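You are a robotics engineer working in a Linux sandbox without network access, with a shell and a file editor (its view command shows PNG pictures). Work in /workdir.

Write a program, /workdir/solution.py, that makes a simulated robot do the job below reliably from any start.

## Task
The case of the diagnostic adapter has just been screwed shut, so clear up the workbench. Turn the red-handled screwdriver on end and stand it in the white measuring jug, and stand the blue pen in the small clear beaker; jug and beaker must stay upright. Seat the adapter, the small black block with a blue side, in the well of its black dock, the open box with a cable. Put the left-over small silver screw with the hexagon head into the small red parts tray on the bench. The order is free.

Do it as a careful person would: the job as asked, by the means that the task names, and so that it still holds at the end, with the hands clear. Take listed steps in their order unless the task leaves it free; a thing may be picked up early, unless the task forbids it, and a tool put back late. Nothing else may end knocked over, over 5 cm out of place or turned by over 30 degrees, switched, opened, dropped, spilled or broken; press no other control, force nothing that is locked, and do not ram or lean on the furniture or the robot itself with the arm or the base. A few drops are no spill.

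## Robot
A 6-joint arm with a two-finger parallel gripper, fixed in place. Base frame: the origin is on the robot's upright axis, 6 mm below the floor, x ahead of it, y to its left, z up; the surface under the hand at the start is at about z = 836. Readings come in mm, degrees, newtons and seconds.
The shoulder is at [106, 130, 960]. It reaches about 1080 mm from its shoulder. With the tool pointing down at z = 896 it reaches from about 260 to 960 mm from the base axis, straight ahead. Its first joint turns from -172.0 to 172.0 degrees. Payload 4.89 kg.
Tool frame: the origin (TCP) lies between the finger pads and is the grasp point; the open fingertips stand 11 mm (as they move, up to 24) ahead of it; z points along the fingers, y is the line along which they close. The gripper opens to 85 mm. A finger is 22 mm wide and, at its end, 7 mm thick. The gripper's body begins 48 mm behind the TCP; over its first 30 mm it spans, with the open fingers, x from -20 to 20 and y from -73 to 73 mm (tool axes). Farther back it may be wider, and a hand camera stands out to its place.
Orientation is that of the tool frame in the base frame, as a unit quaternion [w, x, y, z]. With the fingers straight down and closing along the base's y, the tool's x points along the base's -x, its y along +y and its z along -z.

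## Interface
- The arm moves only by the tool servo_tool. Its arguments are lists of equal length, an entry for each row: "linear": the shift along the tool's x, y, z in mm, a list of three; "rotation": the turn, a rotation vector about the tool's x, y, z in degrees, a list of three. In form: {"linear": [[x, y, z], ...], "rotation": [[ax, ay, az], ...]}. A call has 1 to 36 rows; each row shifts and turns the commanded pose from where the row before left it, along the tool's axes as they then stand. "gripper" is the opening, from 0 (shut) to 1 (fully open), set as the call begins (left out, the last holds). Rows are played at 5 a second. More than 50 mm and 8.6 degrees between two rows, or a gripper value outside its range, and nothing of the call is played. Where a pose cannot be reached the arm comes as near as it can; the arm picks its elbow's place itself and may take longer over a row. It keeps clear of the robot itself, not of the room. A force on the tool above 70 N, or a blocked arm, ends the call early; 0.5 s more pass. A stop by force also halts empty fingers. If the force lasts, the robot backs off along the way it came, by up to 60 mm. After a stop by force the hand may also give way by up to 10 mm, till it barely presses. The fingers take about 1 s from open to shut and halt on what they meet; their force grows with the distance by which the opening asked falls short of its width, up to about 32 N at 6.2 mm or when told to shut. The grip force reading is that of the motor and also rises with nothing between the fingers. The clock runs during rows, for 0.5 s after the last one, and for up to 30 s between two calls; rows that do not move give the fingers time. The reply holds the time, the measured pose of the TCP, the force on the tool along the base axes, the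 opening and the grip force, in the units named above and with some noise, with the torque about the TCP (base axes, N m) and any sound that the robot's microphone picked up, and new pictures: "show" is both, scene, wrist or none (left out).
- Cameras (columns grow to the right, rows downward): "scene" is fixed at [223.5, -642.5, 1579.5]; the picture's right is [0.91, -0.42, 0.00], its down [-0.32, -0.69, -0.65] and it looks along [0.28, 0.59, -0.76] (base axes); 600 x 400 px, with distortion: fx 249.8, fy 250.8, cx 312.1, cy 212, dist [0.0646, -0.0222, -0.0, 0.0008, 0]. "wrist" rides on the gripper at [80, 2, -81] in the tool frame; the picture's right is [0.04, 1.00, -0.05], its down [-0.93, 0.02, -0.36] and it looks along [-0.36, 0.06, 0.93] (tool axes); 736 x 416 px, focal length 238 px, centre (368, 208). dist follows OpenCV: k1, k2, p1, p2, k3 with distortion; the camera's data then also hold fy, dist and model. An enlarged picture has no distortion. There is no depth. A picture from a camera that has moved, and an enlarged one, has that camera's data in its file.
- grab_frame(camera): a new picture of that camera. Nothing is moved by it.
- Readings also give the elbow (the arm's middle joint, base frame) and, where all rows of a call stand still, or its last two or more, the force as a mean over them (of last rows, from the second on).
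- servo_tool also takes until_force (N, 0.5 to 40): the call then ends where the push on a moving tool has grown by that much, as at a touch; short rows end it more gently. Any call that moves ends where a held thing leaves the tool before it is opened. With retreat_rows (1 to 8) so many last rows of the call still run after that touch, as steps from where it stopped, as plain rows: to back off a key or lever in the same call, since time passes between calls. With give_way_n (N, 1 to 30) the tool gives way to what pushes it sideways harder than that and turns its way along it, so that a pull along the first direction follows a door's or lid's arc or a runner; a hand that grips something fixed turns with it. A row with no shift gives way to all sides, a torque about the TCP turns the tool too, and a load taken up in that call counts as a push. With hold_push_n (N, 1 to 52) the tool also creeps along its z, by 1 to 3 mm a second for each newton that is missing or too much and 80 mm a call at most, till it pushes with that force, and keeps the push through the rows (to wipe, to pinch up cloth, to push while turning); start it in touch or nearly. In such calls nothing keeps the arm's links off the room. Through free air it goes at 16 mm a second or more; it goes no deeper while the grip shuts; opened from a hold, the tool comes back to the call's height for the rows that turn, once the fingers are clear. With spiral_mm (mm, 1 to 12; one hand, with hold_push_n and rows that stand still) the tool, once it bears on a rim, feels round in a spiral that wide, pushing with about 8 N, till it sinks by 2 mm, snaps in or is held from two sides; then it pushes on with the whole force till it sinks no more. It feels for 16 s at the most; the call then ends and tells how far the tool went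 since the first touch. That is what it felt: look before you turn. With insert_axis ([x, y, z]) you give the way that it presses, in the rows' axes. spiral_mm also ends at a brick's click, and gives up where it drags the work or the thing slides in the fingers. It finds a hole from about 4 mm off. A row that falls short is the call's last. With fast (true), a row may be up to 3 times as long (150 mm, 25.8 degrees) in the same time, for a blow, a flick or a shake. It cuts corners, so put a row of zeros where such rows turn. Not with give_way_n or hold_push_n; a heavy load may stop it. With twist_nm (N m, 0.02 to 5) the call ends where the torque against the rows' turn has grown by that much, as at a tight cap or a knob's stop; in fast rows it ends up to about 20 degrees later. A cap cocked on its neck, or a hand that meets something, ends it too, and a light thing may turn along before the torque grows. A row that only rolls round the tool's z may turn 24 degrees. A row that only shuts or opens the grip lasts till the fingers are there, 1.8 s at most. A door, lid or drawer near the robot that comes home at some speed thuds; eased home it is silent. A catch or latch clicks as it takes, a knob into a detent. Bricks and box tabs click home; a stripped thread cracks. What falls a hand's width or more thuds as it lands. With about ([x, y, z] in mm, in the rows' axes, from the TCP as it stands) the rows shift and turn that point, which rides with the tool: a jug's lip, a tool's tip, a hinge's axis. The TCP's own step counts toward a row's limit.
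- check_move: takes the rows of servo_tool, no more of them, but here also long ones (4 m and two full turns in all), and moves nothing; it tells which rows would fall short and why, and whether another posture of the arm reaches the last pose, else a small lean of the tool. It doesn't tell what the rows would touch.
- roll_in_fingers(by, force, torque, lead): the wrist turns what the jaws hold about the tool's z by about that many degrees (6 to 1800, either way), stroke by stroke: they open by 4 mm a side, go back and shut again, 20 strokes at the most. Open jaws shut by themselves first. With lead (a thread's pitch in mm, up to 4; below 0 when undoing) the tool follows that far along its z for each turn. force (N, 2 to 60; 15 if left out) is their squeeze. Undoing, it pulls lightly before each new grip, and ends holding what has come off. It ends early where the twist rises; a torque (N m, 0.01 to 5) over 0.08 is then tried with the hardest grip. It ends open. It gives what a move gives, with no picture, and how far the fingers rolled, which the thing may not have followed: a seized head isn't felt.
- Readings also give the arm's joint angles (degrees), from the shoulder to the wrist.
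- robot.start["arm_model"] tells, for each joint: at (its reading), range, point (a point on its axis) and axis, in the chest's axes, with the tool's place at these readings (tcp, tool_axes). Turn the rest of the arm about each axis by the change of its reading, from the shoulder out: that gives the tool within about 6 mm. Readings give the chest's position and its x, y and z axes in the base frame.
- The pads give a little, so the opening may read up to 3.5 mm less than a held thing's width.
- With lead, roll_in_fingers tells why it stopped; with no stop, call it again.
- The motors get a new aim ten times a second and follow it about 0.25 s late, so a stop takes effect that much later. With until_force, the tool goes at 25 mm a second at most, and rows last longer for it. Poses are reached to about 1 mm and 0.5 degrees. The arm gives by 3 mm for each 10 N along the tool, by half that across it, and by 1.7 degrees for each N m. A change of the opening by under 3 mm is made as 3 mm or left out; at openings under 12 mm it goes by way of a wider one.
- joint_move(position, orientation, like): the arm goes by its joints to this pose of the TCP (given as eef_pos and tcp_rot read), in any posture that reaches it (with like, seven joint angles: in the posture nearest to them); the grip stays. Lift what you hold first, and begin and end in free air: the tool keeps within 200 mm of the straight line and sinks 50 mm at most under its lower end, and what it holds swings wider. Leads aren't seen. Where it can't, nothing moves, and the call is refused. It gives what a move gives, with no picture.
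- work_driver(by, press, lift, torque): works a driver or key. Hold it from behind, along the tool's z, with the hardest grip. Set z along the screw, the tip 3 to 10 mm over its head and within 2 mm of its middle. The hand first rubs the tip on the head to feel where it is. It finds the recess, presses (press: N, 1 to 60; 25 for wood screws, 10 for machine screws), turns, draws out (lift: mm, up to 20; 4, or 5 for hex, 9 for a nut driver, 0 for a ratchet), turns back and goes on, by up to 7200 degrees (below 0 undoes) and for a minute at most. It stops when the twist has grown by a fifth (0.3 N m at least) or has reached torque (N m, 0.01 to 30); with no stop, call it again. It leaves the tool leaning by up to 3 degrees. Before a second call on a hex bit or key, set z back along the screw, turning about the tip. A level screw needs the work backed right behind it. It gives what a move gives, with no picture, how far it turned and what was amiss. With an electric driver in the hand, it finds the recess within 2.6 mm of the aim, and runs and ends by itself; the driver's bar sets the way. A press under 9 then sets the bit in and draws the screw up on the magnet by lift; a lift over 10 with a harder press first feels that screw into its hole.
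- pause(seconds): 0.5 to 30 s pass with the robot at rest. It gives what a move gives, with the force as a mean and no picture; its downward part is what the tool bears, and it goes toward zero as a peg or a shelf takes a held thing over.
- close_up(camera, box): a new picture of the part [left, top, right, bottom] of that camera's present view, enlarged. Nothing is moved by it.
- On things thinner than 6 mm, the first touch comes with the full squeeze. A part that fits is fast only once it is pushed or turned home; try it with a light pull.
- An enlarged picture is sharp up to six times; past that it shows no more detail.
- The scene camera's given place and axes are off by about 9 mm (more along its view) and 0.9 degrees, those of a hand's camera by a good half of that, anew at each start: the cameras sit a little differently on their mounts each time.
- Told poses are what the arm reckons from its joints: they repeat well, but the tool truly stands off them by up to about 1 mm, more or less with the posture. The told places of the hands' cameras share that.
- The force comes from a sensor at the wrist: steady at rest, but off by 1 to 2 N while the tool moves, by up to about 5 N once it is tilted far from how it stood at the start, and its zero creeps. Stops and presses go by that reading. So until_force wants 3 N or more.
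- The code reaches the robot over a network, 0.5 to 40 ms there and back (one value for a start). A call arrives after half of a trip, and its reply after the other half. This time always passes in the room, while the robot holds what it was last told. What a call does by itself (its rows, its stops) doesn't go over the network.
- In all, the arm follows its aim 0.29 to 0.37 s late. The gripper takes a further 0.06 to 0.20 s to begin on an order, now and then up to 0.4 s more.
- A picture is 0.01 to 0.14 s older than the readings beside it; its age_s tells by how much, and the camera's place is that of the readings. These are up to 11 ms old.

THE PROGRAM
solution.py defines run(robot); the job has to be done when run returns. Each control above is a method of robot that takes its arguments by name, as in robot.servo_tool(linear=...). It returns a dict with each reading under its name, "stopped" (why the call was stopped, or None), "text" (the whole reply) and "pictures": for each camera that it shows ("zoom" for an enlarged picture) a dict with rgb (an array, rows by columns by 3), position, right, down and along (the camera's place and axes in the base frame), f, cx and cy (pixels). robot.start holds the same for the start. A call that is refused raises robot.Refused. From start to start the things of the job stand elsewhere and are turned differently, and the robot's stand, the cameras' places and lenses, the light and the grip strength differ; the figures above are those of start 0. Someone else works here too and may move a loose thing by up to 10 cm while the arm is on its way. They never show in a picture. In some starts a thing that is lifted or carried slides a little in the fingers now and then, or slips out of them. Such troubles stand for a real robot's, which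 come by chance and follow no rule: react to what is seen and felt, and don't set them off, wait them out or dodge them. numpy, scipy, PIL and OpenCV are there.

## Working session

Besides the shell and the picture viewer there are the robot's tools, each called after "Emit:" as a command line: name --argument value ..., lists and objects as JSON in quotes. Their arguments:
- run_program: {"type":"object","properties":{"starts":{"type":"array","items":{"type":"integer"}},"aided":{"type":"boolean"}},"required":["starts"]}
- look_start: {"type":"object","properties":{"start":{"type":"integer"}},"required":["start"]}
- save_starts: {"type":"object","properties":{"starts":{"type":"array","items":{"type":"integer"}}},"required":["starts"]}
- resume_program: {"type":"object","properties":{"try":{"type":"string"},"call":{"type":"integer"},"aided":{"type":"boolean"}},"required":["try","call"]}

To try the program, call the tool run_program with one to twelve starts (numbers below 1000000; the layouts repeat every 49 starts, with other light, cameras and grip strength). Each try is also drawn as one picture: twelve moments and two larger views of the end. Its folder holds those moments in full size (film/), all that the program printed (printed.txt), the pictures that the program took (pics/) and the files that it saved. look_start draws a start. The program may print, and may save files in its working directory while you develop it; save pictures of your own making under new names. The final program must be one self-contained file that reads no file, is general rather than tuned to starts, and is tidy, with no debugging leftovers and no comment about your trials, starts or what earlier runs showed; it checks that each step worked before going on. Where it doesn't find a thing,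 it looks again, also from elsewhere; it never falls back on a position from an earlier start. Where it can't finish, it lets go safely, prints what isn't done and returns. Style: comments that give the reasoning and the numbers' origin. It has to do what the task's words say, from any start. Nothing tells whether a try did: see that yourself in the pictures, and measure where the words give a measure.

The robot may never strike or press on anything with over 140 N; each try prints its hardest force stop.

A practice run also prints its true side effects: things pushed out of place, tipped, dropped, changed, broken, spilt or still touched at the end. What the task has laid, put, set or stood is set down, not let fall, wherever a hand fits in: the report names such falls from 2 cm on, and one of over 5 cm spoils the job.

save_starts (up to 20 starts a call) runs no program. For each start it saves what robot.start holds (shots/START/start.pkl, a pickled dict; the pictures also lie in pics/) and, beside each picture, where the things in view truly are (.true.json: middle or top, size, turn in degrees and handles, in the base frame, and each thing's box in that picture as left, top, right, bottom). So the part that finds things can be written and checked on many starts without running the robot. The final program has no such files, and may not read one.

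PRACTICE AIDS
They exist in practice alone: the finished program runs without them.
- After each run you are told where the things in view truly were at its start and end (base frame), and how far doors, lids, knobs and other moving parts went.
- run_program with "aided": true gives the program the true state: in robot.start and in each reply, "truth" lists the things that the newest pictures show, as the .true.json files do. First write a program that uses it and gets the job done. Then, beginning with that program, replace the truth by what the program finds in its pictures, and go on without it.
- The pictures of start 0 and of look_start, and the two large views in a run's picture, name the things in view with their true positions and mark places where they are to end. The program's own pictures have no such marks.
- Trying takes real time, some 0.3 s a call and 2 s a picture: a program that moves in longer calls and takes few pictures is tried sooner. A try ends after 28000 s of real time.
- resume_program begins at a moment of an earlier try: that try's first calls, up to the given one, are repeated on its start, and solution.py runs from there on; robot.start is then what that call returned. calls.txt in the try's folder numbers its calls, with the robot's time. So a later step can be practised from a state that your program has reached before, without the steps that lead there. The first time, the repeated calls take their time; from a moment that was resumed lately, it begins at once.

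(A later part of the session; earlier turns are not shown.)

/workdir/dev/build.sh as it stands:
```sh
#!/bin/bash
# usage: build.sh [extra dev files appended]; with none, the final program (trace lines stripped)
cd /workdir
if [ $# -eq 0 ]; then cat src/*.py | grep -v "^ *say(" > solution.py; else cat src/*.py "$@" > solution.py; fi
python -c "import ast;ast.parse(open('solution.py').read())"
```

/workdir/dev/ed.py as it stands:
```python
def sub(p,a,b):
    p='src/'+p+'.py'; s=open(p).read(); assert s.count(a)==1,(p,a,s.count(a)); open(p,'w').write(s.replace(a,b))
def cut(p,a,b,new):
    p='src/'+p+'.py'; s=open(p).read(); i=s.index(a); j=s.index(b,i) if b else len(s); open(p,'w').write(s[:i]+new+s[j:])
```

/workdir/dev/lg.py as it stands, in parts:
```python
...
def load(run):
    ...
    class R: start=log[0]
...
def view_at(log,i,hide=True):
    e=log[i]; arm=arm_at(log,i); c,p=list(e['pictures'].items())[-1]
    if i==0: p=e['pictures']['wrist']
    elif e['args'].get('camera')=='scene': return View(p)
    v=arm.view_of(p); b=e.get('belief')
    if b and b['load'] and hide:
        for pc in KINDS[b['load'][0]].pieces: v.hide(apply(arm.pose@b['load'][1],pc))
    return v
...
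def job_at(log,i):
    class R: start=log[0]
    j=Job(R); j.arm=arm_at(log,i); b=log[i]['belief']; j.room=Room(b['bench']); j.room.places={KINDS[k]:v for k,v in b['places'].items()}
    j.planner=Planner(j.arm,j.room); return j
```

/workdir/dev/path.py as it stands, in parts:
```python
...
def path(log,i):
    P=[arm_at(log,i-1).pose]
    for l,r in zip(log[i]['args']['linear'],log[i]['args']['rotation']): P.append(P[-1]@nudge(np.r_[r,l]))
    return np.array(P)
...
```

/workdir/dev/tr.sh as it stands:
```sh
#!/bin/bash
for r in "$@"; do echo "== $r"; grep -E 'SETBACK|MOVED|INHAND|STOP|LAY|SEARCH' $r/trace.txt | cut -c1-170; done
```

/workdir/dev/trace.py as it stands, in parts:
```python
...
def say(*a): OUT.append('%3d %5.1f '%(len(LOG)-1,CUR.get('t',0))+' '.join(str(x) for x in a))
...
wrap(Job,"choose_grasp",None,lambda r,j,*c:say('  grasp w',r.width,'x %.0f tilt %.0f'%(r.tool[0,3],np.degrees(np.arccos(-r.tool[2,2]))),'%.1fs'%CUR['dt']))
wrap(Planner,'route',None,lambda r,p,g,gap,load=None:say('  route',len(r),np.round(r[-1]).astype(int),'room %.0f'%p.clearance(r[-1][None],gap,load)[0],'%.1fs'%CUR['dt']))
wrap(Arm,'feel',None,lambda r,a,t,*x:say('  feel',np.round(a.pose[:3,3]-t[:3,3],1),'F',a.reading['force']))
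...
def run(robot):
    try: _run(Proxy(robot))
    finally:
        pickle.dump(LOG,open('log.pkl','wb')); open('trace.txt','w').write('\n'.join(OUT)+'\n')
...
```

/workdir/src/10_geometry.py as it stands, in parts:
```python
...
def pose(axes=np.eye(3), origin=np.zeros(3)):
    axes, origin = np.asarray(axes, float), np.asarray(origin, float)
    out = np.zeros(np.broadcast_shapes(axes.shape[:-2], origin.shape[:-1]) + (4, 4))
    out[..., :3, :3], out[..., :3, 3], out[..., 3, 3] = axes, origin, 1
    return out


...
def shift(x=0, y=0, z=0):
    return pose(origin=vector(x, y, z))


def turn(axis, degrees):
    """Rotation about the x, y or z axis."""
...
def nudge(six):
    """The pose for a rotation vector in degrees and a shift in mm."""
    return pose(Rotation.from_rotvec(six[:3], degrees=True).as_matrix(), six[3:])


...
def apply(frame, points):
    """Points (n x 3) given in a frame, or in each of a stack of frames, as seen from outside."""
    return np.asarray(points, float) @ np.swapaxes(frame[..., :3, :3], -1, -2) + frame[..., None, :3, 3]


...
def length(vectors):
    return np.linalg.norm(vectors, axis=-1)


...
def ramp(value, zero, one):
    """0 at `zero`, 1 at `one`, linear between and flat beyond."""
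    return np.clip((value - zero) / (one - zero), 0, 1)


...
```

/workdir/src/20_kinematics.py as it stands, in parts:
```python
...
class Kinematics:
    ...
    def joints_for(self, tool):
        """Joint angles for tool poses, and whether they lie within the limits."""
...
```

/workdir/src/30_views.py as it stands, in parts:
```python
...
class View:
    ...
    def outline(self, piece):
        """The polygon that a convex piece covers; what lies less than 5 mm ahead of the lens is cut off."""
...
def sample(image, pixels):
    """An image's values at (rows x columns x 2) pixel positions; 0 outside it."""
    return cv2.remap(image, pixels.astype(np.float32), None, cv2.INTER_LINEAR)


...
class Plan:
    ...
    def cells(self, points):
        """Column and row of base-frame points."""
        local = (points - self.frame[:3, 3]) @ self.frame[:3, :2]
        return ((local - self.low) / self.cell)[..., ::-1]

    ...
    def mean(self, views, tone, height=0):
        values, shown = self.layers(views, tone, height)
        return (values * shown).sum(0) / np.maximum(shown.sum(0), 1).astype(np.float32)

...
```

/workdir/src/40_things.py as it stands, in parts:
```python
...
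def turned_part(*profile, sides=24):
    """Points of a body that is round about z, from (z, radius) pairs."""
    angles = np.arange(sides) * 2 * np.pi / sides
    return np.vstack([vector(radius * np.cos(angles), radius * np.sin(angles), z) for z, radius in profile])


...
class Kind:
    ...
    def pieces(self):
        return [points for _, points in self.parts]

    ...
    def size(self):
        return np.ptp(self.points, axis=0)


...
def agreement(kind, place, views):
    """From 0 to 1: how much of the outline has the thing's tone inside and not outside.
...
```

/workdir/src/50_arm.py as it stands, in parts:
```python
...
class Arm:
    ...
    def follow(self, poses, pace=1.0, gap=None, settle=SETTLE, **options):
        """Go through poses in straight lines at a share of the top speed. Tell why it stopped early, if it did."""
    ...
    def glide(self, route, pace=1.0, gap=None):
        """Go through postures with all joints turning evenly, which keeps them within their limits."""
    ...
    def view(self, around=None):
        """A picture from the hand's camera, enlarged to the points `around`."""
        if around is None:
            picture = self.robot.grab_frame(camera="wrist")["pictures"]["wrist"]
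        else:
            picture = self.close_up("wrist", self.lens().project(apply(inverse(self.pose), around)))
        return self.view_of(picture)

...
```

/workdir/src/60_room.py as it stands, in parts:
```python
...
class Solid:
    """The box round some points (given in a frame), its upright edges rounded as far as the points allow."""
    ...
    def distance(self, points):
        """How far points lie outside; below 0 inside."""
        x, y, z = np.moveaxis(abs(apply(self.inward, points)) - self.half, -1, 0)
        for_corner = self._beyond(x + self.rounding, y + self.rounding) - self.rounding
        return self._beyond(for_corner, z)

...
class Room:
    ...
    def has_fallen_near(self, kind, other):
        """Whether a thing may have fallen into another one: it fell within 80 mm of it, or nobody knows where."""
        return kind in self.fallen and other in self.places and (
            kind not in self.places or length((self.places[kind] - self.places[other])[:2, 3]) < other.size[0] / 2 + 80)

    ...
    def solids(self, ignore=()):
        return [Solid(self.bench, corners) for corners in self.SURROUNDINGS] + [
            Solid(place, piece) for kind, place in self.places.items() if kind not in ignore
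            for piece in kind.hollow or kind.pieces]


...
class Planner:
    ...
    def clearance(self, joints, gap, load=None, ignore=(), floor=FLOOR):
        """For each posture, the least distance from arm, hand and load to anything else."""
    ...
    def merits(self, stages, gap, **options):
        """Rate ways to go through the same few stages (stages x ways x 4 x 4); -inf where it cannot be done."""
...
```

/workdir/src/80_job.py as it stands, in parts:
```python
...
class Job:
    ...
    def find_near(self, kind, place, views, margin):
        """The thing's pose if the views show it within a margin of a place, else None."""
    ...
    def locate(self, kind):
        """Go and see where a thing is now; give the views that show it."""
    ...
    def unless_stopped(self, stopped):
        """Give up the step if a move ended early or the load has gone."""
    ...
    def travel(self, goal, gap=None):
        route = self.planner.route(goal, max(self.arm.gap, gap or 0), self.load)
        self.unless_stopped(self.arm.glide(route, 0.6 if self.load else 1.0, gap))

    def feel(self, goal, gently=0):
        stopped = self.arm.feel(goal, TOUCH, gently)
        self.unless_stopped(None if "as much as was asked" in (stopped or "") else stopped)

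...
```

Emit:
resume_program --try "025_start170" --call 67 --aided true

```text
start 170: the program ran to its end; ended at 165 s after 24 calls; force stops 0; side effects: waste jug tipped; waste jug was pushed out of place; screw is still touched; picture: runs/026_start170/film.png
truly, at the start (base frame, mm): screwdriver middle [484.0, 16.0, 833.0], turned 81.0 degrees; measuring jug middle [486.0, -292.0, 883.0], turned -40.0 degrees; pen middle [674.0, 148.0, 825.0], turned 119.0 degrees; beaker middle [955.0, -331.0, 858.0], turned 3.0 degrees; diagnostic adapter middle [633.0, 398.0, 846.0], turned -57.0 degrees; adapter dock well top [836.0, 271.0, 830.0], turned -101.0 degrees; adapter dock middle [836.0, 271.0, 837.0], turned -101.0 degrees; eight millimetre bolt middle [371.0, -187.0, 827.0], turned -53.0 degrees; parts tray middle [333.0, 542.0, 836.0], turned 21.0 degrees; sanitiser pump middle [877.0, 8.0, 1005.0], slid to -0.0 (shut 0.0, open 13.0); report sheet middle [684.0, -102.0, 821.0], its own corners [[595.0, -260.0, 821.0], [804.0, -239.0, 821.0], [774.0, 57.0, 821.0], [565.0, 35.0, 821.0]], 100% lying open; computer power key middle [686.0, -429.0, 980.0], slid to -0.0 (shut 0.0, open 4.0); car key middle [676.0, -317.0, 828.0], turned -3.0 degrees; sanitiser bottle middle [887.0, 14.0, 898.0], turned -63.0 degrees
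truly, at the end (base frame, mm): screwdriver middle [484.0, 16.0, 833.0], turned 81.0 degrees; measuring jug middle [441.0, -251.0, 856.0], turned -101.0 degrees; pen middle [674.0, 148.0, 825.0], turned 119.0 degrees; beaker middle [955.0, -331.0, 858.0], turned 3.0 degrees; diagnostic adapter middle [839.0, 272.0, 856.0], turned 79.0 degrees; adapter dock well top [836.0, 271.0, 830.0], turned -101.0 degrees; adapter dock middle [836.0, 271.0, 837.0], turned -101.0 degrees; eight millimetre bolt middle [335.0, 545.0, 884.0], turned 111.0 degrees; parts tray middle [333.0, 542.0, 836.0], turned 21.0 degrees; tread gauge middle [532.0, 616.0, 827.0], turned -53.0 degrees; workbench left drawer middle [446.0, 456.0, 645.0], slid to 0.0 (shut 0.0, open 440.0); remote control middle [654.0, 489.0, 829.0], turned -83.0 degrees; knee pad middle [21.0, 720.0, 845.0]; spanner middle [646.0, 730.0, 824.0], turned 13.0 degrees; spanner middle [640.0, 780.0, 824.0], turned 11.0 degrees; spanner middle [634.0, 829.0, 824.0], turned 9.0 degrees
truly, parts that move: sanitiser pump slides from 0 (shut) to 13 (open) mm: -0 at the start, -0 to -0 on the way, -0 at the end; computer power key slides from 0 (shut) to 4 (open) mm: -0 at the start, -0 to -0 on the way, -0 at the end; remote power key slides from 0 (shut) to 4 (open) mm: -0 at the start, -0 to -0 on the way, -0 at the end; workbench left drawer slides from 0 (shut) to 440 (open) mm: 0 at the start, 0 to 0 on the way, 0 at the end; workbench right drawer slides from 0 (shut) to 440 (open) mm: 0 at the start, 0 to 0 on the way, 0 at the end
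68 0 [469.2, -230.9, 1035.2] [0.6, 0.0, -0.6] [([486.0, -292.0, 883.0], -40.0)]
68 2 [448.3, -227.9, 1003.4] [0.5, -0.3, -1.0] [([473.0, -247.0, 883.0], -40.0)]
68 4 [426.9, -221.6, 973.4] [-0.3, 0.2, 1.4] [([468.0, -233.0, 883.0], -40.0)]
68 6 [403.9, -211.2, 943.5] [0.1, -0.5, 0.6] [([470.0, -230.0, 885.0], -39.0)]
68 8 [380.7, -195.6, 915.3] [0.0, 0.0, -0.4] [([440.0, -252.0, 856.0], -101.0)]
68 10 [369.6, -186.7, 901.0] [0.6, 0.3, -0.2] [([441.0, -251.0, 856.0], -101.0)]
68 12 [369.6, -186.7, 901.0] [0.4, 0.2, -0.4] 
70 0 [370.7, -186.1, 890.1] [-0.1, -0.4, 0.3] 
71 0 [370.3, -187.7, 851.8] [0.1, 0.3, 0.0] 
72 0 [370.4, -187.8, 844.1] [-0.2, 0.1, 0.9] 
73 0 [370.2, -187.8, 845.3] [0.2, 0.2, 0.0] 
74 0 [370.2, -187.9, 845.3] [-0.1, 0.0, 0.0] 
75 0 [371.3, -186.0, 891.2] [0.4, 0.2, -1.2] 
76 0 [398.8, -164.4, 895.5] [0.1, -0.4, 0.1] 
76 2 [425.0, -138.7, 899.4] [-0.6, -0.3, -0.4] 
76 4 [450.1, -109.3, 902.7] [-0.4, -0.4, -0.4] 
76 6 [472.5, -75.8, 905.0] [-0.1, -0.6, -0.3] 
76 8 [492.1, -39.6, 907.9] [-0.2, -0.4, -0.3] 
76 10 [507.9, 0.5, 909.8] [-0.3, 0.2, -0.7] 
76 12 [520.2, 44.1, 910.7] [-0.1, -0.5, -0.4] 
76 14 [528.2, 89.3, 911.5] [0.2, -0.6, -0.1] 
76 16 [531.4, 137.5, 912.3] [0.0, -0.5, -0.5] 
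76 18 [531.6, 161.7, 913.0] [0.1, -0.5, -0.3] 
77 0 [334.3, 545.7, 902.3] [0.4, -0.2, -0.1]
```

```bash
cd /workdir && dev/build.sh dev/trace.py && head -20 dev/t4.py | cut -c1-200; ls -d runs/01[5-9]* runs/025* | wc -l; nproc; cat > dev/vess.py <<'EOF'
import sys; sys.path.insert(0,'dev')
from lg import *
import glob, multiprocessing as mp
def bare_of(home,P,view):
    points=home.pieces[0]; inside=apply(P,points*(1-4/abs(points).max(0)))
    covered=cv2.fillConvexPoly(np.zeros_like(view.open),view.outline(inside),1)*view.open
    return (covered*view.tones["wood"]*ramp(view.warmth,.65,.85)).sum()/(covered.sum()+300),covered.sum()
def one(run):
    out=[]
    try: log=load(run)
    except Exception as e: return out
    for i,e in enumerate(log):
        if e['call']=='grab_frame' and 'belief' in e and (e['stage'] or '').startswith('confirm') and 'wrist' in e['pictures']:
            j=job_at(log,i)
            for K in (JUG,BEAKER):
                P=j.room.places[K]; d=length((P-j.arm.pose)[:2,3])
                if d<260:
                    v=view_at(log,i); b,c=bare_of(K,P,v); a=agreement(K,P,[v]); s=j.find_near(K,P,[v],125)
                    row='%s %3d %-6s d%3d cov %6d bare %.2f agr %.2f seen %s |'%(run[5:],i,K.name,d,c,b,a,'-' if s is None else '%d'%length((s-P)[:3,3]))
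                    for h in range(0,360,60):
                        Q=shift(*P[:3,3])@turn('z',h)@shift(65)@turn('z',-h)@pose(P[:3,:3]); v=view_at(log,i); b,c=bare_of(K,Q,v); s=j.find_near(K,Q,[v],125)
                        row+=' %s%s'%('B' if b>.15 else '.','S' if s is not None and length((s-Q)[:3,3])>15 else '.')
                    out.append(row)
    return out
if __name__=='__main__':
    with mp.Pool() as p:
        for o in p.map(one,sorted(glob.glob('runs/01[0-9]*')+glob.glob('runs/025*'))):
            for r in o: print(r)
EOF
python dev/vess.py
```

```text
import sys; sys.path.insert(0,'dev')
from t2 import *
NAMES={'screwdriver':'screwdriver','pen':'pen','screw':'eight millimetre bolt','adapter':'diagnostic adapter','dock':'adapter dock','tray':'parts tray','jug':'measuring jug','beaker':'beaker','compute
def true_pose(kind,T):
    t=T.get(NAMES[kind.name])
    if t is None: return None
    P=shift(*t['centre'])@turn('z',t['yaw'])
    if kind is JUG: P=P@shift(21.5)@turn('z',180)
    if kind is COMPUTER: P=P@turn('z',90)
    return P
def err(kind,P,T):
    Q=true_pose(kind,T)
    if Q is None or P is None: return '?'
    m,s=step_between(Q,P); sym=kind.symmetry or 360
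    return '%.0f,%.0f'%tuple(m[:2])+('|%.0f'%((s[2]+sym/2)%sym-sym/2) if kind.symmetry or kind is JUG else '')
if __name__=='__main__':
  for run in sorted(glob.glob(sys.argv[1])):
    arm,views,z,T,log=survey_views(run); t=time.time()
    fr=find_bench(views,z); size=BENCH
    plan=Plan(fr,(-30,-10),size+10,2); o=run[-2:]+' '
27
2
017_start17 139 jug    d227 cov      0 bare 0.00 agr 0.00 seen - | .. .. .. .. .. ..
017_start17 155 jug    d202 cov      0 bare 0.00 agr 0.00 seen - | .. .. .. .. .. B.
018_start28 103 jug    d210 cov  16360 bare 0.00 agr 0.69 seen 3 | B. B. B. .. .S B.
018_start30 168 jug    d184 cov  15104 bare 0.00 agr 0.00 seen - | B. B. B. B. .. ..
018_start30 184 jug    d177 cov  17091 bare 0.00 agr 0.00 seen - | B. B. B. B. .. ..
018_start31 156 jug    d239 cov      0 bare 0.00 agr 0.00 seen - | .. B. B. .. .. ..
019_start37 119 jug    d202 cov  13982 bare 0.00 agr 0.63 seen 1 | B. B. B. .. .. B.
019_start37 137 jug    d191 cov      0 bare 0.00 agr 0.00 seen - | .. .. .. .. .. ..
019_start37 195 jug    d148 cov      0 bare 0.00 agr 0.00 seen - | .. .. .. .. .. B.
019_start37 211 jug    d134 cov     81 bare 0.00 agr 0.00 seen - | B. .. .. .. .. ..
019_start37 274 jug    d133 cov      0 bare 0.00 agr 0.00 seen - | B. B. .. .. .. B.
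019_start37 300 jug    d214 cov   5182 bare 0.00 agr 0.00 seen - | .. .. .. B. B. B.
019_start39 115 jug    d255 cov      0 bare 0.00 agr 0.00 seen - | .. .. .. .. .. ..
019_start39 136 jug    d168 cov      0 bare 0.00 agr 0.00 seen - | B. .. .. .. .. ..
025_start150 187 jug    d245 cov      0 bare 0.00 agr 0.00 seen - | .. .. .. .. .. ..
025_start162 114 jug    d229 cov      0 bare 0.00 agr 0.00 seen - | .. .. .. .. .. ..
025_start170 126 jug    d227 cov      0 bare 0.00 agr 0.00 seen - | .. .. .. .. .. ..
```

```bash
cd /workdir && cp -r src /tmp/src_before_leeway && python - <<'EOF'
import sys; sys.path.insert(0,'dev')
from ed import sub
sub('40_things','RODS = (PEN, SCREWDRIVER)\n','RODS, VESSELS = (PEN, SCREWDRIVER), (BEAKER, JUG)\n')
sub('60_room','''    def has_fallen_near(self, kind, other):
        """Whether a thing may have fallen into another one: it fell within 80 mm of it, or nobody knows where."""
        return kind in self.fallen and other in self.places and (
            kind not in self.places or length((self.places[kind] - self.places[other])[:2, 3]) < other.size[0] / 2 + 80)
''','''    def may_be_near(self, kind, other, margin):
        """Whether a thing's middle is within a margin of another thing, or nobody knows where it is."""
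        return other in self.places and (kind not in self.places or length(
            (self.places[kind] - self.places[other])[:2, 3]) < other.size[0] / 2 + margin)
''')
sub('60_room','''            for piece in kind.hollow or kind.pieces]

''','''            for piece in kind.hollow or kind.pieces]

    def leeways(self, margin=100):
        """The spaces into which someone may have moved beaker and jug, which a sideways knock would tip over."""
        return [Solid(self.places[kind], (kind.points[:, None] + turned_part((0, margin))).reshape(-1, 3))
                for kind in VESSELS if kind in self.places]

''')
sub('60_room','def clearance(self, joints, gap, load=None, ignore=(), floor=FLOOR):','def clearance(self, joints, gap, load=None, leeways=(), ignore=(), floor=FLOOR):')
sub('60_room','''        for solid in self.room.solids(ignore):
            least''','''        for solid in (*self.room.solids(ignore), *leeways):
            least''')
sub('60_room','''    def route(self, goal, gap, load=None):
        """Postures through which the joints can turn evenly from here to a tool pose."""
''','''    def headroom(self, tool, gap, load, leeways):
        """How far the tool has to rise from a pose to be out of some leeways; 0 if the arm cannot go there."""
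        rises = np.arange(0, 160, 10)
        joints, reached = self.kinematics.joints_for(shift(z=rises) @ tool)
        room = np.minimum(self.clearance(joints, gap, load), self.SPARE)
        passable = np.logical_and.accumulate(reached & (room > room[0] - 3))
        return rises[np.argmax(passable & (self.clearance(joints, gap, load, leeways) >= room))]

    def route(self, goal, gap, load, leeways):
        """Postures through which the joints can turn evenly from here to a tool pose."""
''')
sub('60_room','''        ends = np.array([self.arm.joints, last])
''','''        ends = np.array([self.arm.joints, last])
        leeways = [leeway for leeway in leeways if self.clearance(ends, gap, load, [leeway]).min() > 10]
''')
sub('60_room','self.clearance(nodes, gap, load)','self.clearance(nodes, gap, load, leeways)')
sub('60_room','(nodes[b] - nodes[a]), gap, load)','(nodes[b] - nodes[a]), gap, load, leeways)')
sub('60_room','''        merits = (self.merits(poses[None], gap, floor=70) + 60 * shown.mean(1) + 60 * ramp(in_front, -20, 40)
                  - 0.04''','''        merits = (self.merits(poses[None], gap, leeways=self.room.leeways(), floor=70)
                  + 60 * shown.mean(1) + 60 * ramp(in_front, -20, 40)
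                  - 0.04''')
sub('80_job','''    def travel(self, goal, gap=None):
        route = self.planner.route(goal, max(self.arm.gap, gap or 0), self.load)
        self.unless_stopped(self.arm.glide(route, 0.6 if self.load else 1.0, gap))
''','''    def travel(self, goal, gap=None, wary=True):
        """Go to a pose. If wary, leave a vessel's leeway straight up, and enter it only from above and by feel."""
        arm, planner = self.arm, self.planner
        bulk = max(arm.gap, gap or 0), self.load, self.room.leeways() if wary else []
        rise, descent = (planner.headroom(end, *bulk) for end in (arm.pose, goal))
        say('  rise',rise,'descent',descent) if rise or descent else 0
        if rise:
            self.unless_stopped(arm.follow([shift(z=rise) @ arm.pose], 0.6, settle=0))
        self.unless_stopped(arm.glide(planner.route(shift(z=descent) @ goal, *bulk), 0.6 if self.load else 1.0, gap))
        if descent:
            self.unless_stopped(arm.feel(goal, TOUCH))
''')
sub('80_job','''            self.travel(hover)
''','''            # The way home stays low, so that a slip does no harm.
            self.travel(hover, wary=home is None)
''')
sub('80_job','''        free = np.min([sample(room.bare, room.plan.cells(marks))] + [solid.distance(marks) for solid in room.solids()],
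                      (0, 2)) - kind.size[1] / 2
''','''        distances = [solid.distance(marks) for solid in room.solids() + room.leeways(50)]
        free = np.min([sample(room.bare, room.plan.cells(marks)), *distances], (0, 2)) - kind.size[1] / 2
''')
sub('80_job','''        if room.has_fallen_near(thing, home):
''','''        if thing in room.fallen and room.may_be_near(thing, home, 80):
''')
sub('80_job','''        self.locate(home)
        views''','''        # The hand stands out by up to 110 mm, so a vessel within 210 may have been moved into its way.
        for vessel in VESSELS:
            if vessel is not home and room.may_be_near(thing, vessel, 210):
                self.locate(vessel)
        self.locate(home)
        views''')
EOF
sed -i 's/lambda r,p,g,gap,load=None:/lambda r,p,g,gap,load,lw:/' dev/trace.py; dev/build.sh dev/trace.py; grep -n "import\|exec" dev/t2.py | head; cat > dev/wary.py <<'EOF'
import sys; sys.path.insert(0,'dev')
from lg import *
import glob, multiprocessing as mp, time
def one(run):
    out=[]; n=0; R=[]
    try: log=load(run)
    except Exception as e: return out
    for i,e in enumerate(log[:-1]):
        st=e['stage'] or ''
        if e['call']=='servo_tool' and 'belief' in log[i-1] and st.split()[0] in('take','locate','is_done') and log[i+1]['call']!='servo_tool' and not e['belief']['load']:
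            j=job_at(log,i); goal=j.arm.pose; gap=j.arm.gap; j.arm.reading=log[i-1]['R']; p=j.planner
            bulk=max(gap,j.arm.gap),None,j.room.leeways(); t=time.time()
            a,b=(p.headroom(x,*bulk) for x in (j.arm.pose,goal)); n+=1
            q=j.arm.kinematics.joints_for(shift(z=a)@j.arm.pose)[0]; j.arm.reading={**j.arm.reading,'joint angles':np.insert(q,2,0)}
            try: r=p.route(shift(z=b)@goal,*bulk)
            except Setback as s: out.append('%s %d %s FAIL %s'%(run,i,st,s)); continue
            ends=j.arm.kinematics.joints_for(np.array([shift(z=b)@goal]))[0]
            c=p.clearance(ends,*bulk)[0]
            if a or b or c<5: R.append('%s%d/%d%s'%(st[0]+st.split()[1][:6],a,b,'(!%d)'%c if c<5 else ''))
            if time.time()-t>2.5: R.append('slow')
        if st.startswith('is_done') and st.split()[1] in('pen','screwdriver') and e['pictures']:
            K=JUG if 'screwd' in st else BEAKER; j=job_at(log,i); P=j.room.places[K]; s=j.find_near(K,P,[view_at(log,i)],125)
            if s is None or length((s-P)[:3,3])>8: R.append('[%s %d %s]'%(K.name,i,s is not None and round(length((s-P)[:3,3]))))
    return out+['%s n%d '%(run[5:],n)+' '.join(R)]
if __name__=='__main__':
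    with mp.Pool() as p:
        for o in p.map(one,sorted(glob.glob('runs/01[6-9]*')+glob.glob('runs/025*'))):
            for r in o: print(r[:260])
EOF
time python dev/wary.py
```

```text
1:import sys,time; sys.path.insert(0,'dev'); sys.path.insert(0,'.')
2:from util import *
3:exec(''.join(open(f).read() for f in sorted(glob.glob('src/*.py'))))
016_start13 n28 
016_start24 n24 lscrew0/40 tscrew40/90 ltray100/0 lscrew0/40 lscrew40/40 tscrew40/90 tscrewd0/50
016_start25 n24 
016_start27 n33 tscrewd0/90
016_start35 n24 tpen0/10
016_start38 n40 tscrewd0/20 ljug30/0 tscrewd0/20
017_start16 n20 
017_start17 n32 lscrew0/30 tscrew30/90 tscrewd0/40 lscrewd0/50 tscrewd50/90
017_start18 n20 ladapte0/20 ladapte20/0 tadapte0/60
017_start19 n83 
017_start22 n28 lscrew0/20 tscrew30/50
017_start26 n20 
018_start19 n31 
018_start28 n20 tscrew20/90 tscrewd0/30
018_start30 n35 lscrew0/30 tscrew30/90 lscrewd0/30 tscrewd30/90 ljug20/0 tscrewd0/90
018_start31 n24 lscrew0/10 tscrew20/0 tscrewd0/60
018_start34 n28 
018_start36 n24 tscrew0/90 ltray90/0 lscrew0/40 lscrew40/0
019_start37 n69 lpen0/50 tpen50/60 tpen0/40 tscrewd0/90 tscrewd0/90 ldock100/0 tscrewd0/90 ljug80/0 lscrewd0/40 tscrewd40/40
019_start39 n29 lscrew0/40 tscrew40/90 lscrewd0/30 tscrewd30/30 ljug90/0 lscrewd0/30 tscrewd40/90
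025_start150 n45 tscrewd0/20
025_start155 n20 
025_start159 n24 lscrew0/30 tscrew30/40
025_start162 n24 tscrewd0/30
025_start170 n29 lscrew0/30 tscrew30/90 ltray110/0 tscrew0/90 tscrewd0/60
025_start179 n24 lscrew0/30 tscrew30/90 [jug 125 8]
real	0m40.310s
user	1m11.880s
sys	0m3.852s
```

Emit:
run_program --starts '[170,171,177,186]' --aided true

```text
start 170: the program ran to its end; ended at 350 s after 188 calls; force stops 0; side effects: none; picture: runs/027_start170/film.png
truly, at the start (base frame, mm): screwdriver middle [484.0, 16.0, 833.0], turned 81.0 degrees; measuring jug middle [486.0, -292.0, 883.0], turned -40.0 degrees; pen middle [674.0, 148.0, 825.0], turned 119.0 degrees; beaker middle [955.0, -331.0, 858.0], turned 3.0 degrees; diagnostic adapter middle [633.0, 398.0, 846.0], turned -57.0 degrees; adapter dock well top [836.0, 271.0, 830.0], turned -101.0 degrees; adapter dock middle [836.0, 271.0, 837.0], turned -101.0 degrees; eight millimetre bolt middle [371.0, -187.0, 827.0], turned -53.0 degrees; parts tray middle [333.0, 542.0, 836.0], turned 21.0 degrees; sanitiser pump middle [877.0, 8.0, 1005.0], slid to -0.0 (shut 0.0, open 13.0); report sheet middle [684.0, -102.0, 821.0], its own corners [[595.0, -260.0, 821.0], [804.0, -239.0, 821.0], [774.0, 57.0, 821.0], [565.0, 35.0, 821.0]], 100% lying open; computer power key middle [686.0, -429.0, 980.0], slid to -0.0 (shut 0.0, open 4.0); car key middle [676.0, -317.0, 828.0], turned -3.0 degrees; sanitiser bottle middle [887.0, 14.0, 898.0], turned -63.0 degrees
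truly, at the end (base frame, mm): screwdriver middle [504.0, -313.0, 914.0], turned 95.0 degrees; measuring jug middle [485.0, -288.0, 883.0], turned -40.0 degrees; pen middle [956.0, -346.0, 886.0], turned 96.0 degrees; beaker middle [955.0, -331.0, 858.0], turned 3.0 degrees; diagnostic adapter middle [839.0, 272.0, 856.0], turned -101.0 degrees; adapter dock well top [836.0, 271.0, 830.0], turned -101.0 degrees; adapter dock middle [836.0, 271.0, 837.0], turned -101.0 degrees; eight millimetre bolt middle [333.0, 543.0, 831.0], turned 111.0 degrees; parts tray middle [333.0, 542.0, 836.0], turned 21.0 degrees; sanitiser pump middle [877.0, 8.0, 1005.0], slid to -0.0 (shut 0.0, open 13.0); report sheet middle [684.0, -102.0, 821.0], its own corners [[595.0, -260.0, 821.0], [804.0, -239.0, 821.0], [774.0, 57.0, 821.0], [565.0, 35.0, 821.0]], 100% lying open; computer power key middle [686.0, -429.0, 980.0], slid to -0.0 (shut 0.0, open 4.0); car key middle [676.0, -317.0, 828.0], turned -3.0 degrees; sanitiser bottle middle [887.0, 14.0, 898.0], turned -63.0 degrees
truly, parts that move: sanitiser pump slides from 0 (shut) to 13 (open) mm: -0 at the start, -0 to -0 on the way, -0 at the end; computer power key slides from 0 (shut) to 4 (open) mm: -0 at the start, -0 to -0 on the way, -0 at the end; remote power key slides from 0 (shut) to 4 (open) mm: -0 at the start, -0 to -0 on the way, -0 at the end; workbench left drawer slides from 0 (shut) to 440 (open) mm: 0 at the start, 0 to 0 on the way, 0 at the end; workbench right drawer slides from 0 (shut) to 440 (open) mm: 0 at the start, 0 to 0 on the way, 0 at the end
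Setback: the adapter seems to have been moved.
Setback: the adapter slipped out of the fingers.
Setback: the screwdriver slipped out of the fingers.
Setback: the screwdriver slipped out of the fingers.
All four things are seen to be in their places.

start 171: the program ran to its end; ended at 237 s after 123 calls; force stops 0; side effects: none; picture: runs/027_start171/film.png
truly, at the start (base frame, mm): screwdriver middle [470.0, -305.0, 837.0], turned 64.0 degrees; measuring jug middle [234.0, -476.0, 887.0], turned 64.0 degrees; pen middle [690.0, -305.0, 829.0], turned 99.0 degrees; beaker middle [617.0, -742.0, 862.0], turned 81.0 degrees; diagnostic adapter middle [927.0, -425.0, 850.0], turned -27.0 degrees; adapter dock well top [813.0, -122.0, 834.0], turned 61.0 degrees; adapter dock middle [813.0, -122.0, 841.0], turned 61.0 degrees; eight millimetre bolt middle [248.0, -345.0, 831.0], turned -167.0 degrees; parts tray middle [801.0, 145.0, 840.0], turned 175.0 degrees
truly, at the end (base frame, mm): screwdriver middle [148.0, -412.0, 918.0], turned -26.0 degrees; measuring jug middle [150.0, -436.0, 887.0], turned 64.0 degrees; pen middle [617.0, -757.0, 891.0], turned 84.0 degrees; beaker middle [617.0, -742.0, 862.0], turned 81.0 degrees; diagnostic adapter middle [812.0, -125.0, 860.0], turned 61.0 degrees; adapter dock well top [813.0, -122.0, 834.0], turned 61.0 degrees; adapter dock middle [813.0, -122.0, 841.0], turned 61.0 degrees; eight millimetre bolt middle [802.0, 145.0, 835.0], turned 85.0 degrees; parts tray middle [801.0, 145.0, 840.0], turned 175.0 degrees
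truly, parts that move: computer power key slides from 0 (shut) to 4 (open) mm: -0 at the start, -0 to -0 on the way, -0 at the end; sanitiser pump slides from 0 (shut) to 13 (open) mm: -0 at the start, -0 to -0 on the way, -0 at the end; remote power key slides from 0 (shut) to 4 (open) mm: -0 at the start, -0 to -0 on the way, -0 at the end; workbench left drawer slides from 0 (shut) to 440 (open) mm: 0 at the start, 0 to 0 on the way, 0 at the end; workbench drawer lock turns from 0 (shut) to 90 (open) degrees: 90 at the start, 90 to 90 on the way, 90 at the end; workbench right drawer slides from 0 (shut) to 440 (open) mm: 0 at the start, 0 to 0 on the way, 0 at the end; workbench right door turns from 0 (shut) to 105 (open) degrees: 0 at the start, 0 to 0 on the way, 0 at the end
All four things are seen to be in their places.

start 177: the program ran to its end; ended at 239 s after 125 calls; force stops 0; side effects: none; picture: runs/027_start177/film.png
truly, at the start (base frame, mm): screwdriver middle [553.0, -116.0, 833.0], turned 135.0 degrees; measuring jug middle [481.0, -333.0, 884.0], turned 60.0 degrees; pen middle [747.0, -212.0, 826.0], turned -133.0 degrees; beaker middle [686.0, -674.0, 859.0], turned 36.0 degrees; diagnostic adapter middle [930.0, -391.0, 846.0], turned -90.0 degrees; adapter dock well top [1008.0, -272.0, 831.0], turned 169.0 degrees; adapter dock middle [1008.0, -272.0, 837.0], turned 169.0 degrees; eight millimetre bolt middle [299.0, -314.0, 827.0], turned 2.0 degrees; parts tray middle [893.0, 188.0, 836.0], turned 49.0 degrees
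truly, at the end (base frame, mm): screwdriver middle [497.0, -305.0, 915.0], turned -121.0 degrees; measuring jug middle [481.0, -333.0, 884.0], turned 60.0 degrees; pen middle [702.0, -673.0, 887.0], turned -178.0 degrees; beaker middle [686.0, -674.0, 859.0], turned 36.0 degrees; diagnostic adapter middle [1008.0, -273.0, 856.0], turned -12.0 degrees; adapter dock well top [1008.0, -272.0, 831.0], turned 169.0 degrees; adapter dock middle [1008.0, -272.0, 837.0], turned 169.0 degrees; parts tray middle [894.0, 188.0, 836.0], turned 49.0 degrees
truly, parts that move: computer power key slides from 0 (shut) to 4 (open) mm: -0 at the start, -0 to -0 on the way, -0 at the end; sanitiser pump slides from 0 (shut) to 13 (open) mm: -0 at the start, -0 to -0 on the way, -0 at the end; remote power key slides from 0 (shut) to 4 (open) mm: -0 at the start, -0 to -0 on the way, -0 at the end
All four things are seen to be in their places.

start 186: the program ran to its end; ended at 265 s after 138 calls; force stops 0; side effects: none; picture: runs/027_start186/film.png
truly, at the start (base frame, mm): screwdriver middle [627.0, -165.0, 851.0], turned 102.0 degrees; measuring jug middle [405.0, -258.0, 902.0], turned 148.0 degrees; pen middle [690.0, -355.0, 844.0], turned -75.0 degrees; beaker middle [488.0, -707.0, 877.0], turned -148.0 degrees; diagnostic adapter middle [791.0, -47.0, 864.0], turned 57.0 degrees; adapter dock well top [908.0, -413.0, 849.0], turned 92.0 degrees; adapter dock middle [908.0, -413.0, 855.0], turned 92.0 degrees; eight millimetre bolt middle [257.0, -255.0, 846.0], turned 49.0 degrees; parts tray middle [716.0, 91.0, 854.0], turned 51.0 degrees; computer power key middle [276.0, -685.0, 999.0], slid to -0.0 (shut 0.0, open 4.0);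 small computer middle [352.0, -761.0, 999.0], turned -135.0 degrees; car key middle [358.0, -609.0, 847.0], turned -55.0 degrees
truly, at the end (base frame, mm): screwdriver middle [391.0, -238.0, 933.0], turned -128.0 degrees; measuring jug middle [403.0, -260.0, 902.0], turned 148.0 degrees; pen middle [491.0, -721.0, 905.0], turned 102.0 degrees; beaker middle [488.0, -706.0, 877.0], turned -148.0 degrees; diagnostic adapter middle [909.0, -413.0, 874.0], turned -88.0 degrees; adapter dock well top [908.0, -413.0, 849.0], turned 92.0 degrees; adapter dock middle [908.0, -413.0, 855.0], turned 92.0 degrees; eight millimetre bolt middle [717.0, 89.0, 850.0], turned 141.0 degrees; parts tray middle [716.0, 91.0, 854.0], turned 51.0 degrees; computer power key middle [276.0, -685.0, 999.0], slid to -0.0 (shut 0.0, open 4.0); small computer middle [352.0, -761.0, 999.0], turned -135.0 degrees; car key middle [358.0, -609.0, 847.0], turned -55.0 degrees
truly, parts that move: computer power key slides from 0 (shut) to 4 (open) mm: -0 at the start, -0 to -0 on the way, -0 at the end; sanitiser pump slides from 0 (shut) to 13 (open) mm: -0 at the start, -0 to -0 on the way, -0 at the end; remote power key slides from 0 (shut) to 4 (open) mm: -0 at the start, -0 to -0 on the way, -0 at the end; workbench left drawer slides from 0 (shut) to 440 (open) mm: 0 at the start, 0 to 0 on the way, 0 at the end; workbench drawer lock turns from 0 (shut) to 90 (open) degrees: 90 at the start, 90 to 90 on the way, 90 at the end; workbench right drawer slides from 0 (shut) to 440 (open) mm: 0 at the start, 0 to 0 on the way, 0 at the end; workbench right door turns from 0 (shut) to 105 (open) degrees: 0 at the start, 0 to 0 on the way, 0 at the end; workbench left door turns from 0 (shut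) to 105 (open) degrees: 0 at the start, 0 to 0 on the way, 0 at the end
Setback: the adapter seems to have been moved.
All four things are seen to be in their places.
```

```bash
cd /workdir && dev/tr.sh runs/027_*; sed -n '/done? adapter/,/done? screw /p' runs/027_start171/trace.txt | cut -c1-130; python - <<'EOF'
import sys; sys.path.insert(0,'dev')
from lg import *
log=load('runs/027_start171')
for i,e in enumerate(log):
    for t in e.get('truth') or []:
        if t['name']=='measuring jug' and 40<i<110: print(i,e['R']['time_s'],e['stage'],e['R']['eef_pos'],t['centre'])
log=load('runs/027_start177'); print(log[-1]['T']['eight millimetre bolt']['centre'])
EOF
```

```text
== runs/027_start170
 24  49.5    MOVED diagnostic adapter [633.0, 398.0, 846.0] -> [565.0, 384.0, 846.0] -57.0 0
 25  49.5   SETBACK the adapter seems to have been moved
 40  73.3    STOP: stopped in row 5: the held thing left the tool; the commanded pose is now the measured one
 40  73.3    INHAND off [  0.2  -1.7 -44.9  -0.1] gap 25.6
 40  73.3   SETBACK the adapter slipped out of the fingers
 56 100.9    INHAND off [ 0.5 -0.2 -5.7  0.6] gap 46.1
 88 163.1    INHAND off [ 2.9  0.1  0.8 -0.1] gap 12.4
 90 172.0    INHAND off [ 2.3 -0.3 -2.2  1. ] gap 12.4
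139 261.5    INHAND off [ 2.6 -0.5 -0.2 -0.5] gap None
141 265.5    STOP: stopped in row 6: the held thing left the tool; the commanded pose is now the measured one
141 265.5    INHAND off [ 56.4  46.8 -88.6  68.7] gap 0.0
141 265.5   SETBACK the screwdriver slipped out of the fingers
157 291.1    INHAND off [-0.1 -0.7  0.3 89.7] gap None
158 292.6    STOP: stopped in row 5: the held thing left the tool; the commanded pose is now the measured one
158 292.6    INHAND off [  3.   -0.8 -44.2  89.6] gap 0.0
158 292.6   SETBACK the screwdriver slipped out of the fingers
174 319.4    INHAND off [-0.7 -0.4  0.  89.6] gap None
176 327.2    INHAND off [-0.3 -0.9 -1.1 23.1] gap 23.9
182 338.1    MOVED measuring jug [486.0, -292.0, 883.0] -> [485.0, -288.0, 883.0] -40.0 0
== runs/027_start171
 51 100.8    MOVED measuring jug [234.0, -476.0, 887.0] -> [148.0, -436.0, 887.0] 63.0 0
== runs/027_start177
== runs/027_start186
 30  56.6   SETBACK the adapter seems to have been moved
124 233.9    INHAND off [ 2.8  0.1  0.4 -0.6] gap None
132 254.9    MOVED measuring jug [405.0, -258.0, 902.0] -> [403.0, -260.0, 902.0] 148.0 0
 43  78.0   done? adapter True 0.64
 43  78.0   route 1 [-76  11  85  87  96 -38] room 101 0.0s
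 45  83.8   find jug 0.97 (-0.0,-0.5|1)
 45  83.8   route 1 [  9  37  45  83 100 -92] room 137 0.0s
 47  89.3   find tray 1.03 (-1.3,0.5|0)
 47  89.3   route 1 [-67  -7 112 101  99 -65] room 95 0.0s
 49  94.2   find screw 1.00 (-0.4,0.6|-0)
 49  94.2   grasp w 13 x -7 tilt 24 0.2s
 49  94.2 TAKE SCREW
 49  94.2   rise 0 descent 90
 49  94.2   route 1 [-66  -6 119 108 113 -77] room 51 0.0s
 51 100.8    MOVED measuring jug [234.0, -476.0, 887.0] -> [148.0, -436.0, 887.0] 63.0 0
 51 100.8   feel [-0.9 -0.2 -0.9] F [-0.2, 0.1, 0.1]
 52 100.8   find screw 0.77 (-0.2,0.6|-0)
 55 106.3   feel [ 0.6 -0.7  3.8] F [0.3, -0.2, 0.3]
 57 109.9   gap 0 -> 12.5
 58 111.6 SET_DOWN SCREW
 58 111.6   route 2 [ -7  38  75 113  66  87] room 31 0.0s
 60 119.5   home tray 35807 0.00
 62 124.3   feel [-0.1 -0.2  7. ] F [-0.6, 0.8, 1.1]
 63 124.3   home tray 82162 0.01
 64 126.2   gap 27 -> 27.3
 65 128.0   route 1 [ -7  30  57  88  80 102] room 140 0.0s
 67 130.2   route 1 [-25  46  55  72  49  74] room 80 0.0s
 69 132.6   athome 1.00
 69 132.6   done? screw True 0.97
41 75.6 is_done adapter [763.6, -87.5, 1052.0] [234.0, -476.0, 887.0]
42 78.0 is_done adapter [784.0, 34.5, 987.1] [234.0, -476.0, 887.0]
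43 78.0 is_done adapter [784.0, 34.5, 987.1] [234.0, -476.0, 887.0]
44 83.8 locate jug [295.7, -490.2, 1095.4] [234.0, -476.0, 887.0]
45 83.8 locate jug [295.7, -490.2, 1095.4] [234.0, -476.0, 887.0]
46 89.3 locate tray [783.7, 201.6, 1114.4] [234.0, -476.0, 887.0]
47 89.3 locate tray [783.7, 201.6, 1114.4] [234.0, -476.0, 887.0]
48 94.2 locate screw [312.3, -342.5, 1031.3] [234.0, -476.0, 887.0]
49 94.2 locate screw [312.3, -342.5, 1031.3] [234.0, -476.0, 887.0]
50 96.2 take screw [255.7, -344.0, 999.3] [234.0, -476.0, 887.0]
51 100.8 take screw [254.6, -344.2, 907.3] [148.0, -436.0, 887.0]
52 100.8 confirm screw [254.6, -344.2, 907.3] [148.0, -436.0, 887.0]
53 101.7 confirm screw [254.7, -344.1, 897.8] [148.0, -436.0, 887.0]
54 104.1 confirm screw [255.6, -344.3, 858.8] [148.0, -436.0, 887.0]
55 106.3 confirm screw [256.1, -344.7, 851.0] [148.0, -436.0, 887.0]
56 107.5 confirm screw [255.6, -343.8, 852.1] [148.0, -436.0, 887.0]
57 109.9 confirm screw [255.6, -343.8, 852.0] [148.0, -436.0, 887.0]
58 111.6 confirm screw [254.6, -344.0, 898.2] [148.0, -436.0, 887.0]
59 119.5 set_down screw [799.0, 139.9, 912.7] [148.0, -436.0, 887.0]
60 119.5 set_down screw [799.0, 139.9, 912.7] [148.0, -436.0, 887.0]
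61 122.3 set_down screw [800.9, 137.8, 862.8] [148.0, -436.0, 887.0]
62 124.3 set_down screw [801.6, 137.2, 856.2] [148.0, -436.0, 887.0]
63 124.3 set_down screw [801.6, 137.2, 856.2] [148.0, -436.0, 887.0]
64 126.2 set_down screw [801.6, 137.2, 856.2] [148.0, -436.0, 887.0]
65 128.0 set_down screw [801.6, 137.0, 912.3] [148.0, -436.0, 887.0]
66 130.2 is_done screw [786.3, 86.5, 1120.3] [148.0, -436.0, 887.0]
67 130.2 is_done screw [786.3, 86.5, 1120.3] [148.0, -436.0, 887.0]
68 132.6 is_done screw [808.1, -29.8, 968.0] [148.0, -436.0, 887.0]
69 132.6 is_done screw [808.1, -29.8, 968.0] [148.0, -436.0, 887.0]
70 138.1 locate beaker [556.5, -717.9, 1005.2] [148.0, -436.0, 887.0]
71 138.1 locate beaker [556.5, -717.9, 1005.2] [148.0, -436.0, 887.0]
72 141.8 locate pen [631.4, -312.2, 970.7] [148.0, -436.0, 887.0]
73 141.8 locate pen [631.4, -312.2, 970.7] [148.0, -436.0, 887.0]
74 146.6 take pen [697.0, -344.9, 908.9] [148.0, -436.0, 887.0]
75 146.6 confirm pen [697.0, -344.9, 908.9] [148.0, -436.0, 887.0]
76 147.6 confirm pen [696.6, -344.4, 898.1] [148.0, -436.0, 887.0]
77 150.1 confirm pen [696.8, -344.8, 858.4] [148.0, -436.0, 887.0]
78 152.1 confirm pen [697.0, -344.8, 851.2] [148.0, -436.0, 887.0]
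79 153.3 confirm pen [696.8, -344.6, 852.5] [148.0, -436.0, 887.0]
80 155.6 confirm pen [696.8, -344.6, 852.6] [148.0, -436.0, 887.0]
81 155.6 confirm pen [696.8, -344.6, 852.6] [148.0, -436.0, 887.0]
82 155.6 confirm pen [696.8, -344.6, 852.6] [148.0, -436.0, 887.0]
83 157.3 confirm pen [696.9, -344.1, 898.3] [148.0, -436.0, 887.0]
84 165.2 set_down pen [602.8, -762.9, 1036.7] [148.0, -436.0, 887.0]
85 165.2 set_down pen [602.8, -762.9, 1036.7] [148.0, -436.0, 887.0]
86 165.2 set_down pen [602.8, -762.9, 1036.7] [148.0, -436.0, 887.0]
87 170.3 set_down pen [605.0, -748.1, 946.2] [148.0, -436.0, 887.0]
88 171.7 set_down pen [605.4, -746.5, 941.5] [148.0, -436.0, 887.0]
89 171.7 set_down pen [605.4, -746.5, 941.5] [148.0, -436.0, 887.0]
90 173.6 set_down pen [605.4, -746.5, 941.5] [148.0, -436.0, 887.0]
91 175.6 set_down pen [591.1, -720.0, 1010.2] [148.0, -436.0, 887.0]
92 180.0 is_done pen [549.4, -751.9, 1020.5] [148.0, -436.0, 887.0]
93 180.0 is_done pen [549.4, -751.9, 1020.5] [148.0, -436.0, 887.0]
94 182.6 is_done pen [554.2, -640.7, 1055.7] [148.0, -436.0, 887.0]
95 182.6 is_done pen [554.2, -640.7, 1055.7] [148.0, -436.0, 887.0]
96 186.4 locate jug [182.8, -451.8, 1160.8] [148.0, -436.0, 887.0]
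97 186.4 locate jug [182.8, -451.8, 1160.8] [148.0, -436.0, 887.0]
98 191.5 locate jug [178.2, -355.4, 1088.6] [148.0, -436.0, 887.0]
99 191.5 locate jug [178.2, -355.4, 1088.6] [148.0, -436.0, 887.0]
100 194.7 locate screwdriver [519.4, -337.2, 980.0] [148.0, -436.0, 887.0]
101 194.7 locate screwdriver [519.4, -337.2, 980.0] [148.0, -436.0, 887.0]
102 199.0 take screwdriver [439.5, -367.2, 908.8] [148.0, -436.0, 887.0]
103 199.0 confirm screwdriver [439.5, -367.2, 908.8] [148.0, -436.0, 887.0]
104 199.9 confirm screwdriver [438.9, -366.0, 899.6] [148.0, -436.0, 887.0]
105 202.4 confirm screwdriver [439.7, -367.1, 859.9] [148.0, -436.0, 887.0]
106 203.8 confirm screwdriver [439.6, -367.0, 853.9] [148.0, -436.0, 887.0]
107 206.0 confirm screwdriver [439.6, -367.0, 853.9] [148.0, -436.0, 887.0]
108 206.0 confirm screwdriver [439.6, -367.0, 853.9] [148.0, -436.0, 887.0]
109 206.0 confirm screwdriver [439.6, -367.0, 853.9] [148.0, -436.0, 887.0]
[896.0, 186.0, 831.0]
```

```bash
cd /workdir && python - <<'EOF'
import sys; sys.path.insert(0,'dev')
from ed import sub
sub('80_job','''    def travel(self, goal, gap=None, wary=True):
        """Go to a pose. If wary, leave a vessel's leeway straight up, and enter it only from above and by feel."""
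        arm, planner = self.arm, self.planner
        bulk = max(arm.gap, gap or 0), self.load, self.room.leeways() if wary else []
''','''    def travel(self, goal, gap=None, homeward=False):
        """Go to a pose. The hand leaves a vessel's leeway straight up, and enters it only from above and by feel."""
        arm, planner = self.arm, self.planner
        # A load's way home stays low, so that a slip does no harm; it only heeds a leeway in which it begins.
        leeways = [leeway for leeway in self.room.leeways() if not homeward or leeway.distance([arm.pose[:3, 3]]) < 0]
        bulk = max(arm.gap, gap or 0), self.load, leeways
''')
sub('80_job','''            # The way home stays low, so that a slip does no harm.
            self.travel(hover, wary=home is None)
''','''            self.travel(hover, homeward=home is not None)
''')
EOF
dev/build.sh dev/trace.py; cat > dev/paper.py <<'EOF'
import sys; sys.path.insert(0,'dev')
from lg import *
import glob
slips=[]
for run in sorted(glob.glob('runs/01[0-9]*')+glob.glob('runs/02[57]*')):
    try: log=pickle.load(open(run+'/log.pkl','rb'))
    except Exception: continue
    sheet=next((t for e in log for t in e.get('truth') or [] if t['name']=='report sheet'),None); R=None; t0=None; fr=[]
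    for e in log:
        ld=e.get('belief',{}).get('load')
        if e['call']=='servo_tool':
            if ld and t0 is None: t0=R['time_s']
            if not ld: t0=None
            if ld and 'left the tool' in (e['stopped'] or ''): slips.append((ld[0],round(e['time_s']-t0,1)))
            if ld and ld[0]=='screw' and sheet and 'until_force' not in e['args']:
                w,x,y,z=R['tcp_rot']; p=pose(Rotation.from_quat([x,y,z,w]).as_matrix(),R['eef_pos']); C=np.array(next(v for k,v in sheet.items() if 'corner' in k),np.float32)[:,:2].copy()
                for l,r in zip(e['args']['linear'],e['args']['rotation']):
                    p=p@nudge(np.r_[r,l]); fr.append(cv2.pointPolygonTest(C,tuple(map(float,p[:2,3])),True)>-20)
        if 'eef_pos' in e: R=e
    if fr: print(run[5:],'%d/%d'%(sum(fr),len(fr)),end='; ')
print(); 
for k in('adapter','screw','pen','screwdriver'): print(k,sorted(t for n,t in slips if n==k))
EOF
python dev/paper.py
```

```text
010_start10 0/26; 010_start11 0/32; 010_start14 19/85; 010_start2 0/29; 010_start8 0/39; 010_start9 0/55; 013_start12 0/30; 013_start14 20/84; 013_start15 0/22; 013_start21 0/36; 013_start3 0/37; 016_start13 0/27; 016_start24 0/35; 016_start25 0/27; 016_start27 0/68; 016_start35 0/18; 016_start38 0/70; 017_start16 0/19; 017_start17 0/26; 017_start18 0/28; 017_start22 0/36; 017_start26 0/39; 018_start19 0/21; 018_start28 0/25; 018_start30 0/98; 018_start31 5/48; 018_start34 0/31; 018_start36 0/26; 019_start37 0/55; 019_start39 0/38; 027_start170 0/43; 027_start171 0/41; 027_start177 0/47; 027_start186 0/37; 
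adapter [1.1, 1.2, 1.3, 1.3, 1.7, 1.7, 3.1, 3.3, 3.3, 3.7, 3.8, 3.9, 4.9, 5.1, 15.4]
screw [1.1, 1.3, 3.3, 5.0, 10.2]
pen [4.0, 4.2, 4.6, 7.6, 9.5]
screwdriver [1.3, 1.3, 1.5, 1.5, 1.5, 3.8, 4.0, 4.0, 4.3, 4.9, 5.1, 5.5, 5.7, 5.9, 6.9, 7.1, 10.8, 12.9]
```

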